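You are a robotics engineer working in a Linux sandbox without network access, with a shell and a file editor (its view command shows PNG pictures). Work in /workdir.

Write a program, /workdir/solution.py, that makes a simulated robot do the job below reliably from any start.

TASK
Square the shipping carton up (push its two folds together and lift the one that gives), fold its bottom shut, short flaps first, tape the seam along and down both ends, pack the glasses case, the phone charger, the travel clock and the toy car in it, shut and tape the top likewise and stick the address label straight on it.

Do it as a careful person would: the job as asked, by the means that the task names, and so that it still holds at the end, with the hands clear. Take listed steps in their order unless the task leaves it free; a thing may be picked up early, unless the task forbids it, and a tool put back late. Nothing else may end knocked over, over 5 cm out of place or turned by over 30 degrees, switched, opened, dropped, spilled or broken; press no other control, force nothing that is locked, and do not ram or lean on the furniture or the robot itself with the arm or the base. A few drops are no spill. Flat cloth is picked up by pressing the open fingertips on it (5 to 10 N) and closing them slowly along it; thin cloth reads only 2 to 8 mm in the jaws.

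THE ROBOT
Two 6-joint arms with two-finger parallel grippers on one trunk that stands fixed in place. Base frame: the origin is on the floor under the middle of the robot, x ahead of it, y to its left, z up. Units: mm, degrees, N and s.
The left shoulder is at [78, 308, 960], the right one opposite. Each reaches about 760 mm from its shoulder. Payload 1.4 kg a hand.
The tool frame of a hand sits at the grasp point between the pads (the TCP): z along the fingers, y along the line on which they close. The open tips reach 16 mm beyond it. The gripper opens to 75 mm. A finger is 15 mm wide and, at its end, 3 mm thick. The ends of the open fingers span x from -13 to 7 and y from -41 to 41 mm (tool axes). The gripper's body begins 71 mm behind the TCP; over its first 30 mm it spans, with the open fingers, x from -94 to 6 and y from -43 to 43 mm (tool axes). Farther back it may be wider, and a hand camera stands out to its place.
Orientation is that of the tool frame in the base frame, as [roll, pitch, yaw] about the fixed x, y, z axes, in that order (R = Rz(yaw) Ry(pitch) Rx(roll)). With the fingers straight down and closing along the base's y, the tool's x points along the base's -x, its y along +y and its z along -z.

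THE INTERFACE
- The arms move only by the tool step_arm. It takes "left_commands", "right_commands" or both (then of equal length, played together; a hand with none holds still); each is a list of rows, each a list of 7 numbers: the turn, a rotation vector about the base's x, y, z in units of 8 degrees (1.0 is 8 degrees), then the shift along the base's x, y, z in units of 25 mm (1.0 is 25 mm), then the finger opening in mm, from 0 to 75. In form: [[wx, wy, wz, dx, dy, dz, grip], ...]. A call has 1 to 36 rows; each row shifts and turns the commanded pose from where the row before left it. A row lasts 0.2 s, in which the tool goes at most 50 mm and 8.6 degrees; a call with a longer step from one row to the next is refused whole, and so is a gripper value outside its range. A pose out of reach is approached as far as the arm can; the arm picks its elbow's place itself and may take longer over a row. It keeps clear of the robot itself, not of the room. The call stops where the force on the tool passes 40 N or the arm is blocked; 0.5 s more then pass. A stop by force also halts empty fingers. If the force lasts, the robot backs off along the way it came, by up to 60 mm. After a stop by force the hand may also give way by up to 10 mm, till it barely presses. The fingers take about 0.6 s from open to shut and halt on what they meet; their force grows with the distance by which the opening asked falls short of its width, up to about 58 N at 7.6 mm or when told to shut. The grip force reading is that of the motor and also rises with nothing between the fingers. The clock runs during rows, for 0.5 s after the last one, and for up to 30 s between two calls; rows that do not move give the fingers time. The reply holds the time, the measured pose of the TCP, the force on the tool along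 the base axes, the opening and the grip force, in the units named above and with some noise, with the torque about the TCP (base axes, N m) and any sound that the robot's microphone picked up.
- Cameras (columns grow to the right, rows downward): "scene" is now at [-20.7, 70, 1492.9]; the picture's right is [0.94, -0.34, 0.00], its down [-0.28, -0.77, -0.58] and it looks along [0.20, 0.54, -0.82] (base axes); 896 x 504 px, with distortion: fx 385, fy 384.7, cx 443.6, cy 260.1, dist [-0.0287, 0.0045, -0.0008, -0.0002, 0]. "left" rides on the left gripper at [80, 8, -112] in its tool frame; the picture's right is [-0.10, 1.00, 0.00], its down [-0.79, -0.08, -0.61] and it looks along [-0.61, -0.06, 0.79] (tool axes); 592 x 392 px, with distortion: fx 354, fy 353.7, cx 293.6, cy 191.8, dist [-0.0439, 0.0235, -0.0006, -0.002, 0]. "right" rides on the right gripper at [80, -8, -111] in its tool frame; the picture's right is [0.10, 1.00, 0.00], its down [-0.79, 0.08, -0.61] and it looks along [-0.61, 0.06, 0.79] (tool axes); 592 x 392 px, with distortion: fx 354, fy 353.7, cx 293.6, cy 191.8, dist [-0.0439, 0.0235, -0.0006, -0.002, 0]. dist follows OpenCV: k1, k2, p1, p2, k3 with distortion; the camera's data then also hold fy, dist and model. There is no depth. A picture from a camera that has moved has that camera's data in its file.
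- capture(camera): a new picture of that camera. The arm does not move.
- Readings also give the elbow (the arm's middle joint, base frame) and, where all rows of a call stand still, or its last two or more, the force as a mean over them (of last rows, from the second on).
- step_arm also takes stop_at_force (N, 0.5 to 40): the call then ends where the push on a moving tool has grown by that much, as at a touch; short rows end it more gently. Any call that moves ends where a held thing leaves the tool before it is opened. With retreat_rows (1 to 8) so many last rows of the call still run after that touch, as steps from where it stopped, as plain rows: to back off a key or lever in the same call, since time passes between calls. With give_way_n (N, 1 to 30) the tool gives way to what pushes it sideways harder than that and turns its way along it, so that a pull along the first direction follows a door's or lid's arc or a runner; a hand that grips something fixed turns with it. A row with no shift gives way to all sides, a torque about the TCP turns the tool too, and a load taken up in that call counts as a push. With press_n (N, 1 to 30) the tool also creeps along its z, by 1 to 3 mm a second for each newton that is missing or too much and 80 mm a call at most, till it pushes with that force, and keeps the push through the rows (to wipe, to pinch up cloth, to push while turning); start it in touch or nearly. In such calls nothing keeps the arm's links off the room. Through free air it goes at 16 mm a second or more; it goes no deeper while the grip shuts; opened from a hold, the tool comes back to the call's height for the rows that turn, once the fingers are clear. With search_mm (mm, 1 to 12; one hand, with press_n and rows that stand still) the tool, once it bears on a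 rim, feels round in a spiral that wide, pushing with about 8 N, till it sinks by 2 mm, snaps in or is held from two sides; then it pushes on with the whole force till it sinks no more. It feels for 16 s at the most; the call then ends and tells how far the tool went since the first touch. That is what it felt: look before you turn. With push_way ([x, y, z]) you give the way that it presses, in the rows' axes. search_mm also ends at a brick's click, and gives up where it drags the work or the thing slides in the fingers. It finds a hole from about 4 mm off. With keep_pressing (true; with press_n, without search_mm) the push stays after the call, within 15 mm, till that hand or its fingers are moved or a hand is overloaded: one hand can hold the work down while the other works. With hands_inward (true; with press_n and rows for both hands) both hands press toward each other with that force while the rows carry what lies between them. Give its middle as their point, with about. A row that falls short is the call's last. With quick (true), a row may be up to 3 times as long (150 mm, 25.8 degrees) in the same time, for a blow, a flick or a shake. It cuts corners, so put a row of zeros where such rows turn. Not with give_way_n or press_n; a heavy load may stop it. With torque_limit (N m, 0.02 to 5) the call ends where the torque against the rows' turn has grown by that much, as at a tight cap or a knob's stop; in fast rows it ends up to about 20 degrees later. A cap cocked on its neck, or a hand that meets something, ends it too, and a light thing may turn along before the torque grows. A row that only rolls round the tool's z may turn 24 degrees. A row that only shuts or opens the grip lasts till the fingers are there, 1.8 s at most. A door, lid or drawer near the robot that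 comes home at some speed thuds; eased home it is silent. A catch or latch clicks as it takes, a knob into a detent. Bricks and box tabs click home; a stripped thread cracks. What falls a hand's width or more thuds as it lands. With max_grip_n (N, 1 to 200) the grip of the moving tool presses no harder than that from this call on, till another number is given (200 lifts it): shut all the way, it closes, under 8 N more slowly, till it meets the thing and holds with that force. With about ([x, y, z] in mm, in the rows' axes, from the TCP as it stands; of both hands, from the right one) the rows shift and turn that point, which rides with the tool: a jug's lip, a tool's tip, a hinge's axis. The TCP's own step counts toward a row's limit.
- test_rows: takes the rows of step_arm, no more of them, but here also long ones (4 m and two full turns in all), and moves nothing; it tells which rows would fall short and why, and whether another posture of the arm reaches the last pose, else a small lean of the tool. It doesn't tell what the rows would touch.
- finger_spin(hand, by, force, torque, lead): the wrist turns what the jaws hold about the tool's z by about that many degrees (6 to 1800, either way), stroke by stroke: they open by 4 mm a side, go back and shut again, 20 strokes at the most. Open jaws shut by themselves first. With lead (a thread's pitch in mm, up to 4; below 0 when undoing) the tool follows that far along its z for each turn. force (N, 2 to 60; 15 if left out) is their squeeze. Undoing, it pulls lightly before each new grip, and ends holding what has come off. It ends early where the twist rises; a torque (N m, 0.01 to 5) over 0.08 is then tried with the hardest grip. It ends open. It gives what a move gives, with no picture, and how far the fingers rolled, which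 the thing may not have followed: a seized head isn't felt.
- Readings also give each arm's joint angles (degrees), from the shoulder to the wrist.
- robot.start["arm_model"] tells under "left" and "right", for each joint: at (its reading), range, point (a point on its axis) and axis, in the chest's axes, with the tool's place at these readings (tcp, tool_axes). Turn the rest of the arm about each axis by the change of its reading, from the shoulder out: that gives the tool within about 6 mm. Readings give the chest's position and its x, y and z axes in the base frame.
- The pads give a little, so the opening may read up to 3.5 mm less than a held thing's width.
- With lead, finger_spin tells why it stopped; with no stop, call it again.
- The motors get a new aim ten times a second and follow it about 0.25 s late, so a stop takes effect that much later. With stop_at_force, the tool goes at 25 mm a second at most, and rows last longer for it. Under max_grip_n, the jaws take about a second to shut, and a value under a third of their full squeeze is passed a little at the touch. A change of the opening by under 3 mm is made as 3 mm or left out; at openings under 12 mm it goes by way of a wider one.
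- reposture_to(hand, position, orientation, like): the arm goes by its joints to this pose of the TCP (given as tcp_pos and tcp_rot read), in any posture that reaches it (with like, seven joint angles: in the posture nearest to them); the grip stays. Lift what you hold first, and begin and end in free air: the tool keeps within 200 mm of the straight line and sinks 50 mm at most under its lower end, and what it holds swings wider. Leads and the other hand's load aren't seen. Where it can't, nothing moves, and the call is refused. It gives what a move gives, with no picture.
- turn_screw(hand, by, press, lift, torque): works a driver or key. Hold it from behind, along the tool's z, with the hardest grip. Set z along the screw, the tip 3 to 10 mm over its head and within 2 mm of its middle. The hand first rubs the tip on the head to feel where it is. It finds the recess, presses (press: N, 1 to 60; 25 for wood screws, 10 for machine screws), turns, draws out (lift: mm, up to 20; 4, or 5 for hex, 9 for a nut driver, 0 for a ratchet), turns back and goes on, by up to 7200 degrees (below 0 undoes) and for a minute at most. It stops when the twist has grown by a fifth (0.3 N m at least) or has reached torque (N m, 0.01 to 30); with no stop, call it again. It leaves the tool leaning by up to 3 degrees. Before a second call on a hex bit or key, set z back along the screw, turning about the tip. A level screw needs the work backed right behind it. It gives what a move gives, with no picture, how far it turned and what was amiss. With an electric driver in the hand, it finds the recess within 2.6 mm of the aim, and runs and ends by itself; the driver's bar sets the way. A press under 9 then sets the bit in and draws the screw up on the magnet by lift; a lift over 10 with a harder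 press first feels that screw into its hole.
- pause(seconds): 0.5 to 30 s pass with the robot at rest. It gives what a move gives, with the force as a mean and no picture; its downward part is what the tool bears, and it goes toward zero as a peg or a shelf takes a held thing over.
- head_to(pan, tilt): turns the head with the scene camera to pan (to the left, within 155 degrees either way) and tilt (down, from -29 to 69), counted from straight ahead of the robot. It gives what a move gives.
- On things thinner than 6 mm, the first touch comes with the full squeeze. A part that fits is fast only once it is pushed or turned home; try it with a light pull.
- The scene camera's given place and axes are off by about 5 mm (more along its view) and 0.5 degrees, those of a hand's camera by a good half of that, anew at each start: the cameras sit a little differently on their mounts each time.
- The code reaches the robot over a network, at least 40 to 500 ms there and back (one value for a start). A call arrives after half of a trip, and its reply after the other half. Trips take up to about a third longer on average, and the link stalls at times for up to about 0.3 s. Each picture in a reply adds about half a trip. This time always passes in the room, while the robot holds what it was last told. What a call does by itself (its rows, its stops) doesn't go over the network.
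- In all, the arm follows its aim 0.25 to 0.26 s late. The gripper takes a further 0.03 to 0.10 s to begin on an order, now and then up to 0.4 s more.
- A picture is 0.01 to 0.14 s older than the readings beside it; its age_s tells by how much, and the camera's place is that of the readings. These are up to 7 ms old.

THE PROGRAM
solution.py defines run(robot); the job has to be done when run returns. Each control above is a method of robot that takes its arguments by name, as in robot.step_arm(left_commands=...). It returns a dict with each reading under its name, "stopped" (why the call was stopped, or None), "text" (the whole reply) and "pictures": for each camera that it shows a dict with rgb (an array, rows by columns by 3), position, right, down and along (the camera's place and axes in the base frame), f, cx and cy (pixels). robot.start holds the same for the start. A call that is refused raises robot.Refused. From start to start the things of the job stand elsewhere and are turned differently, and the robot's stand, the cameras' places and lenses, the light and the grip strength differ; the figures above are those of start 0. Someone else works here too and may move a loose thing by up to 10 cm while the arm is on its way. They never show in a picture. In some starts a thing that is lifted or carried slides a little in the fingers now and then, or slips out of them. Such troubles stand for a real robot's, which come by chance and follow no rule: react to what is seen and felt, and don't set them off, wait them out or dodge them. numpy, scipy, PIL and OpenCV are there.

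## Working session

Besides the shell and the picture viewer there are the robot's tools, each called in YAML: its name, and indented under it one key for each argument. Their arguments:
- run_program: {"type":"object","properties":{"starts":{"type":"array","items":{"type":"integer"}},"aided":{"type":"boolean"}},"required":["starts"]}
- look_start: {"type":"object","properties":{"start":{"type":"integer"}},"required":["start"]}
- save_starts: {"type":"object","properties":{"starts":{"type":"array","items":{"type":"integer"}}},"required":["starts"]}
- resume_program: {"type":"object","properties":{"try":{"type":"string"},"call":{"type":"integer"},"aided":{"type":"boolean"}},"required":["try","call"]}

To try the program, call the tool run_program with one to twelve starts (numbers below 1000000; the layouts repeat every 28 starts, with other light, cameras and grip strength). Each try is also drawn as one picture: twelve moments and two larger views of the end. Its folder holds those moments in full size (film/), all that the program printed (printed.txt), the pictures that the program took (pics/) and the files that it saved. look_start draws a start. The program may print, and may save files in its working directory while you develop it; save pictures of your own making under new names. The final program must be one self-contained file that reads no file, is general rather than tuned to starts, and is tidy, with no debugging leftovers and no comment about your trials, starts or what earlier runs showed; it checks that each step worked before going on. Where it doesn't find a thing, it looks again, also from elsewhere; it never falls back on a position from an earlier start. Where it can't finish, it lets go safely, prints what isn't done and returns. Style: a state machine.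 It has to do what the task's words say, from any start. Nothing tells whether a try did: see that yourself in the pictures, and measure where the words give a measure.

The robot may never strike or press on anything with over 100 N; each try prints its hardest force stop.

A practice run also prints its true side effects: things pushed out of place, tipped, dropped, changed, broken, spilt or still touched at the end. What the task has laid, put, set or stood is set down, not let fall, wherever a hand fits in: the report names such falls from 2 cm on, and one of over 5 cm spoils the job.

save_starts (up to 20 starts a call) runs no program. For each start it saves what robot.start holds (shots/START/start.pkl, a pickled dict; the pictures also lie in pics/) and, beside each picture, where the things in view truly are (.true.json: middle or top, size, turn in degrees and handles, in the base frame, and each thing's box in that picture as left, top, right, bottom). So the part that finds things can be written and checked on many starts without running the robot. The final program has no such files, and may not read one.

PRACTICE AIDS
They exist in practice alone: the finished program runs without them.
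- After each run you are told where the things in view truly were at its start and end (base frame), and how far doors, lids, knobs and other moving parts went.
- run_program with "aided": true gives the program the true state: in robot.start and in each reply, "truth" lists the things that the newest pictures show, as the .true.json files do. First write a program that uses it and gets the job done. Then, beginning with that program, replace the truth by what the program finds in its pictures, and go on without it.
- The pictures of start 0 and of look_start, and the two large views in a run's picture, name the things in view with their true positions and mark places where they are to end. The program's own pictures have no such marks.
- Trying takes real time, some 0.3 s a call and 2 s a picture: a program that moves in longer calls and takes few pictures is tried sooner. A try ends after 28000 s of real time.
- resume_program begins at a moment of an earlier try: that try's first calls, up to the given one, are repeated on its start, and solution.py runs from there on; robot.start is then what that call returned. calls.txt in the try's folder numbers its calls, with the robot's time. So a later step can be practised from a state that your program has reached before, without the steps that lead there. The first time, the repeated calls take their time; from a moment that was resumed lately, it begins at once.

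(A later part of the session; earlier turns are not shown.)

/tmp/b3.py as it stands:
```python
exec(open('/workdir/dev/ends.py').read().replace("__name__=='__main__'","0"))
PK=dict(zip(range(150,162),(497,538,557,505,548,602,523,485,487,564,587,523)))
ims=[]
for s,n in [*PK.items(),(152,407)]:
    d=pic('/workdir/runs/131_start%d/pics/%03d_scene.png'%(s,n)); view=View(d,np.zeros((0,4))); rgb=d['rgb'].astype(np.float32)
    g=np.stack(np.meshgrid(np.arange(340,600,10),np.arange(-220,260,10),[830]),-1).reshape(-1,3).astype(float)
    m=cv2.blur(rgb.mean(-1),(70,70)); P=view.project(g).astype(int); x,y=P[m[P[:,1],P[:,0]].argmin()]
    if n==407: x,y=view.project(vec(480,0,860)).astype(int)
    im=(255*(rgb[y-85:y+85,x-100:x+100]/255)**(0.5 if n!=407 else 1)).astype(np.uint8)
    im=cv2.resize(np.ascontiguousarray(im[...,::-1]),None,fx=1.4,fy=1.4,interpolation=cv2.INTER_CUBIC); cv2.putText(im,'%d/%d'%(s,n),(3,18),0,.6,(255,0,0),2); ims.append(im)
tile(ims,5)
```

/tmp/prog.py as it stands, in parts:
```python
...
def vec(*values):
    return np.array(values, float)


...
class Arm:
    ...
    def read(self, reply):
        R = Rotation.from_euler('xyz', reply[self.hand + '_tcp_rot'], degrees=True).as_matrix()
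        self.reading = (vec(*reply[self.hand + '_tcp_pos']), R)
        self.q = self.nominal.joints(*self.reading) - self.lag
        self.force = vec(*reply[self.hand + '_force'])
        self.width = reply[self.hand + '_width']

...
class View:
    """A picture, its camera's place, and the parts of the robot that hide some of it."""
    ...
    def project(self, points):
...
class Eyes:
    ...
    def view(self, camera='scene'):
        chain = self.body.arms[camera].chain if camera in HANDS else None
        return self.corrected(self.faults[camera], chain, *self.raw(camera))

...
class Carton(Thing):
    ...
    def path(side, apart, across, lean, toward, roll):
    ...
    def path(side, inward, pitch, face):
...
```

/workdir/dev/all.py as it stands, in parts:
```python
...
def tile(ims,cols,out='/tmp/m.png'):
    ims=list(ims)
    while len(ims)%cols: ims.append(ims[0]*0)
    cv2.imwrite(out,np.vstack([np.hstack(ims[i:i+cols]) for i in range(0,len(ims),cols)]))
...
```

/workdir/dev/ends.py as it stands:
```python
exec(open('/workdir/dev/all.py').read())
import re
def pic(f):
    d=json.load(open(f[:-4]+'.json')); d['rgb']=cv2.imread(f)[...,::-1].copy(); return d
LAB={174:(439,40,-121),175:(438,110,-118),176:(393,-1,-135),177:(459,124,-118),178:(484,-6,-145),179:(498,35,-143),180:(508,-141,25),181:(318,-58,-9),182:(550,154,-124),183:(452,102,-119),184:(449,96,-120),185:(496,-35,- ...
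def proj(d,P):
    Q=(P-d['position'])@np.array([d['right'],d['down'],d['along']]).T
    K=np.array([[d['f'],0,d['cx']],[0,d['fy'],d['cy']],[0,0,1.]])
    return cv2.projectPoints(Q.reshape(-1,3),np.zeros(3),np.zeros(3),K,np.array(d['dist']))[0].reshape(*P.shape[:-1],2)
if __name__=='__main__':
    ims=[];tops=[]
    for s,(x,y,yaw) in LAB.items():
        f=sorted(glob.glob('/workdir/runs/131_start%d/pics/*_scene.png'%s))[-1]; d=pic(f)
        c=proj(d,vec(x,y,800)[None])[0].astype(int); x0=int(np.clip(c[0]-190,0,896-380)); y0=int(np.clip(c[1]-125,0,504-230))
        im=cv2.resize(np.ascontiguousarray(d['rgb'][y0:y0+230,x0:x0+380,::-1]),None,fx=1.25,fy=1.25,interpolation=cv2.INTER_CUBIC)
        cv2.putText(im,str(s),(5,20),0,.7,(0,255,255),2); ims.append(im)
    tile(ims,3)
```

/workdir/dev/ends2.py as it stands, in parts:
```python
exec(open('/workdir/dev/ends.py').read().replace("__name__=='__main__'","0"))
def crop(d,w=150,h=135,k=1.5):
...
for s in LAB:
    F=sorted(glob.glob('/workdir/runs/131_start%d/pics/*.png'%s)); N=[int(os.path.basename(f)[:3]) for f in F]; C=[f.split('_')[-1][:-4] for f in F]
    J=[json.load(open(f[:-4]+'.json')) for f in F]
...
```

View /tmp/m1.png

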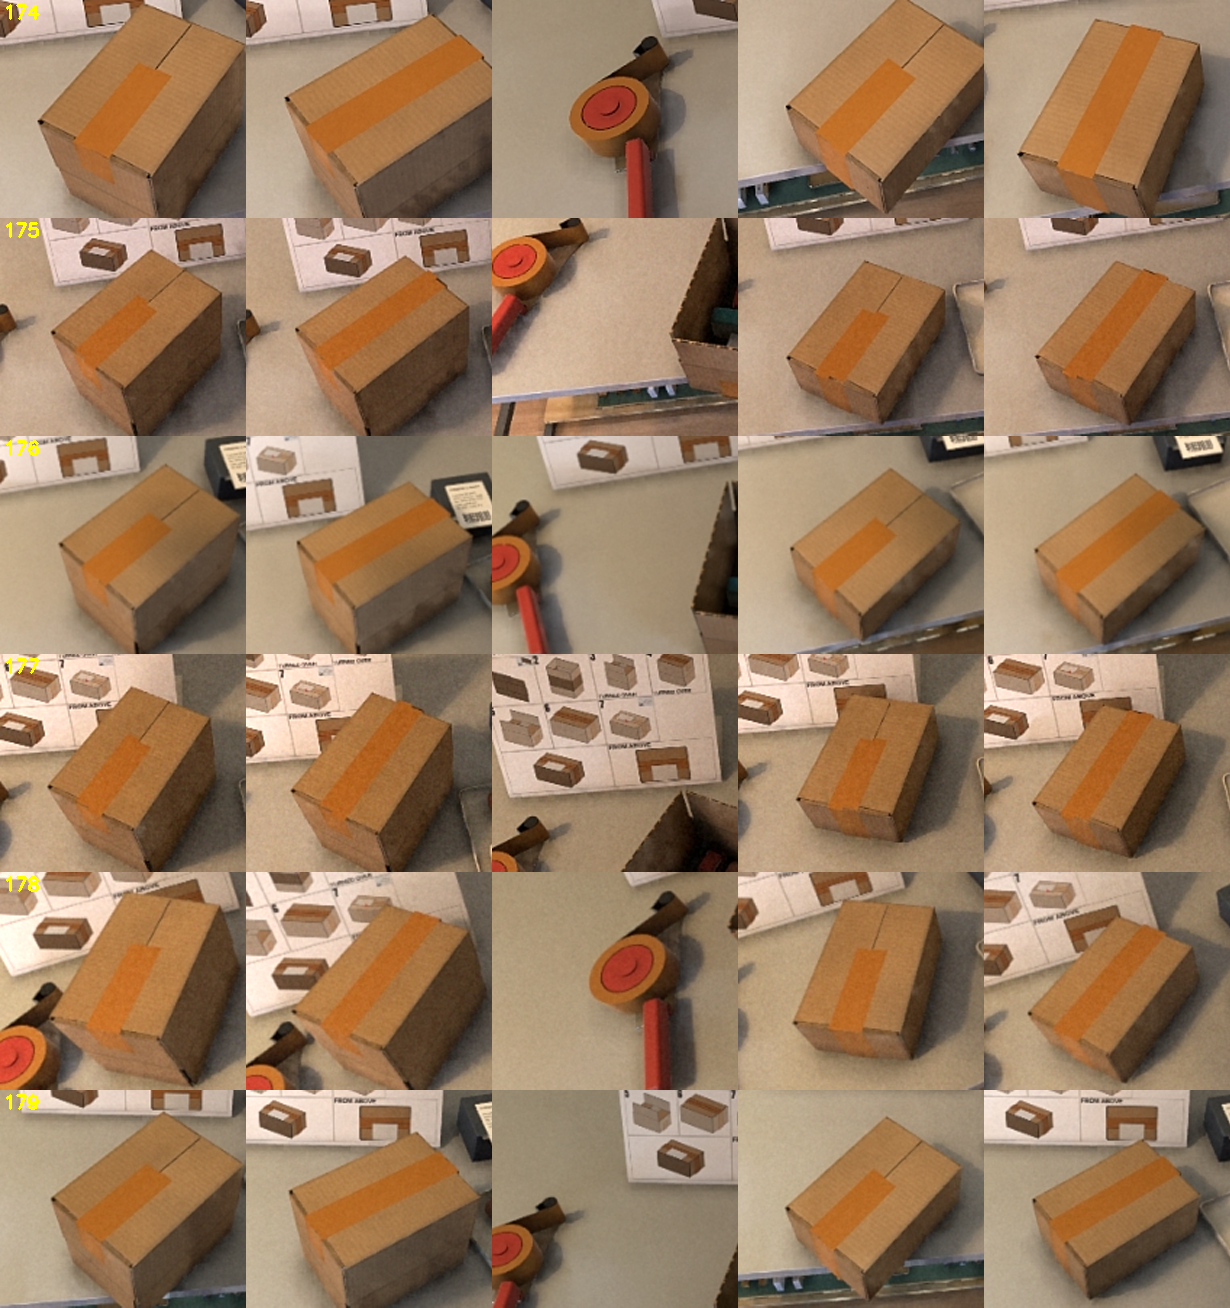

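View /tmp/m2.png

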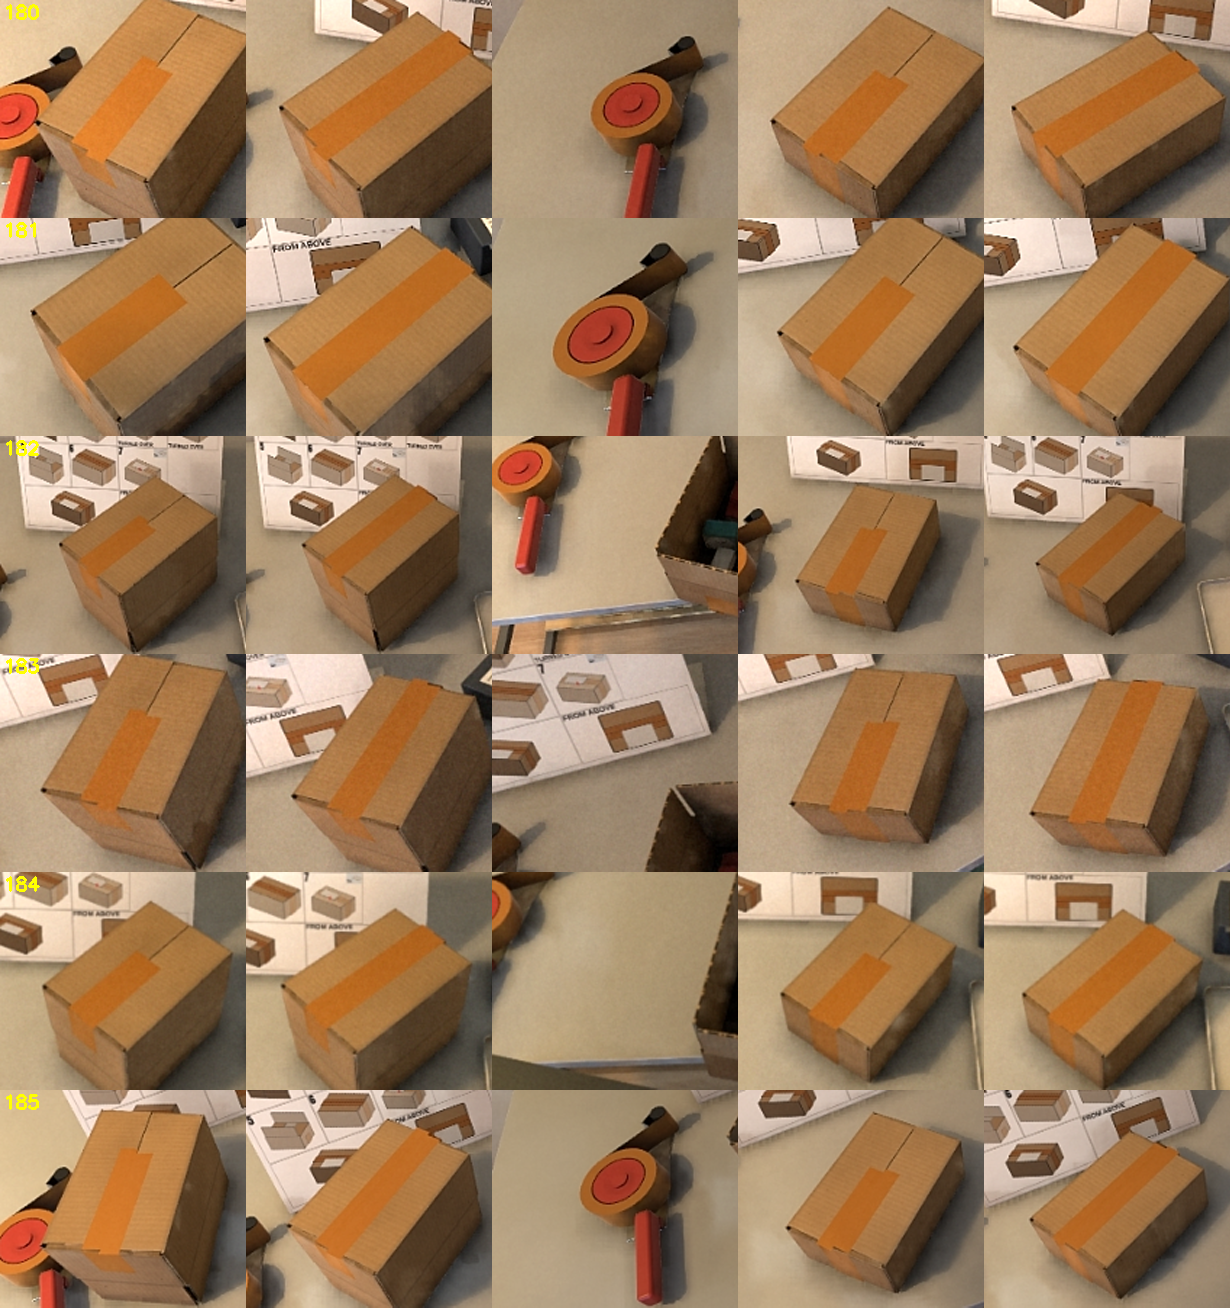

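```bash
cd /workdir && sed -i 's/^PK=.*/PK=dict(zip(range(174,186),(684,533,453,494,477,514,504,548,540,486,530,513)))/; s/,(152,407)\]/]/; s/tile(ims,5)/tile(ims,4)/; s/fx=1.4,fy=1.4/fx=1.8,fy=1.8/' /tmp/b3.py && python3 /tmp/b3.py 2>&1 | tail -1; cmp solution.py solution_131.py && echo unchanged; grep -nE "open\(|pickle|truth|imwrite|/workdir|TODO" solution.py | head; grep -n "print(" solution.py; grep -nE "^(import|from) " solution.py; sed -n 1,14p solution.py
```

```text
unchanged
1864:            print(f'{state.__name__}: {setback}')
2467:            print(f'The {thing.name} has slipped into the carton.')
2500:        print('Not done:', ', '.join(self.not_done()))
6:import copy
7:import itertools
8:import math
9:import re
10:from contextlib import suppress
11:from dataclasses import dataclass, field, replace
12:from functools import cached_property, partial
14:import cv2
15:import numpy as np
16:from scipy.spatial.transform import Rotation
"""Erect, tape, pack, close and label a shipping carton with two soft arms.

The file has five parts: geometry, the arms, sight, the things of the job, and the
state machine that does the job. Units are mm, degrees and N, in the base frame.
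"""
import copy
import itertools
import math
import re
from contextlib import suppress
from dataclasses import dataclass, field, replace
from functools import cached_property, partial

import cv2
```

View /tmp/m.png

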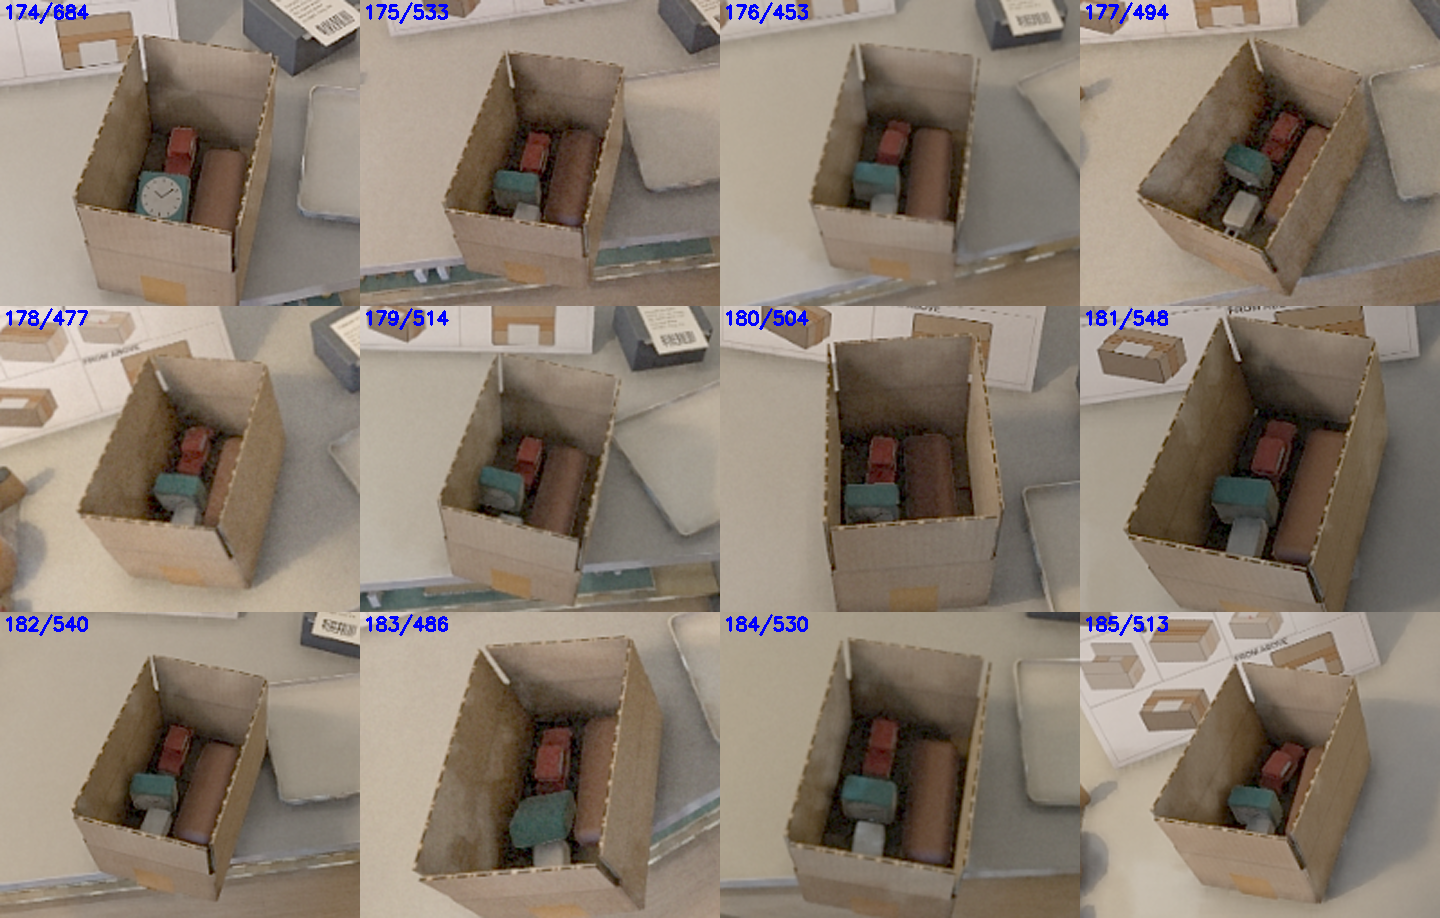

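```bash
cd /workdir && cat > /tmp/b4.py <<'E'
exec(open('/workdir/dev/ends.py').read().replace("__name__=='__main__'","0"))
ims=[]
for s,last in ((174,684),(179,514),(180,504)):
    F=sorted(glob.glob('/workdir/runs/131_start%d/pics/*.png'%s)); N=[int(os.path.basename(f)[:3]) for f in F]; C=[f.split('_')[-1][:-4] for f in F]
    rs=[k for k in range(len(F)) if C[k]=='right' and N[k]>300]
    ks=[k for k in range(rs[1]+2,len(F)) if C[k]=='scene'][:3]+[k for k in range(len(F)) if C[k]=='scene' and N[k]>=last][:3]
    for k in ks:
        d=pic(F[k]); view=View(d,np.zeros((0,4))); rgb=d['rgb'].astype(np.float32)
        x,y=view.project(vec(450,{174:-190,179:-100,180:-200}[s],800)).astype(int); y=min(y,504-115)
        im=np.ascontiguousarray((255*(rgb[y-135:y+115,x-160:x+160]/255)**0.55).astype(np.uint8)[...,::-1]); cv2.putText(im,'%d/%d'%(s,N[k]),(3,18),0,.6,(255,0,0),2); ims.append(im)
tile(ims,6)
E
python3 /tmp/b4.py 2>&1 | tail -1
```

```text
(no output)
```

View /tmp/m.png

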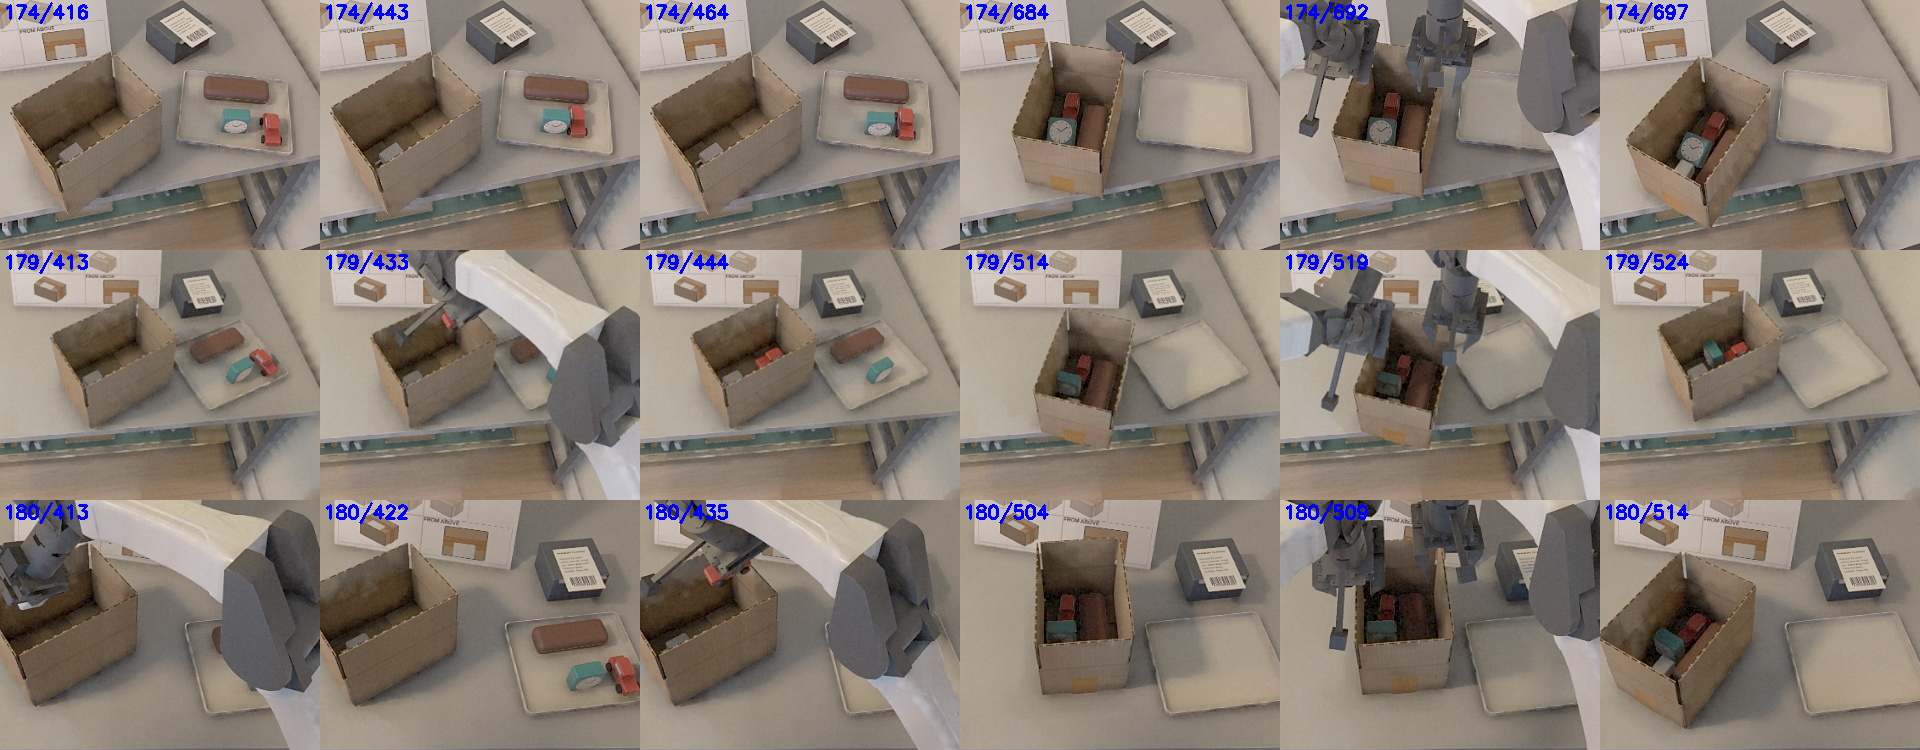

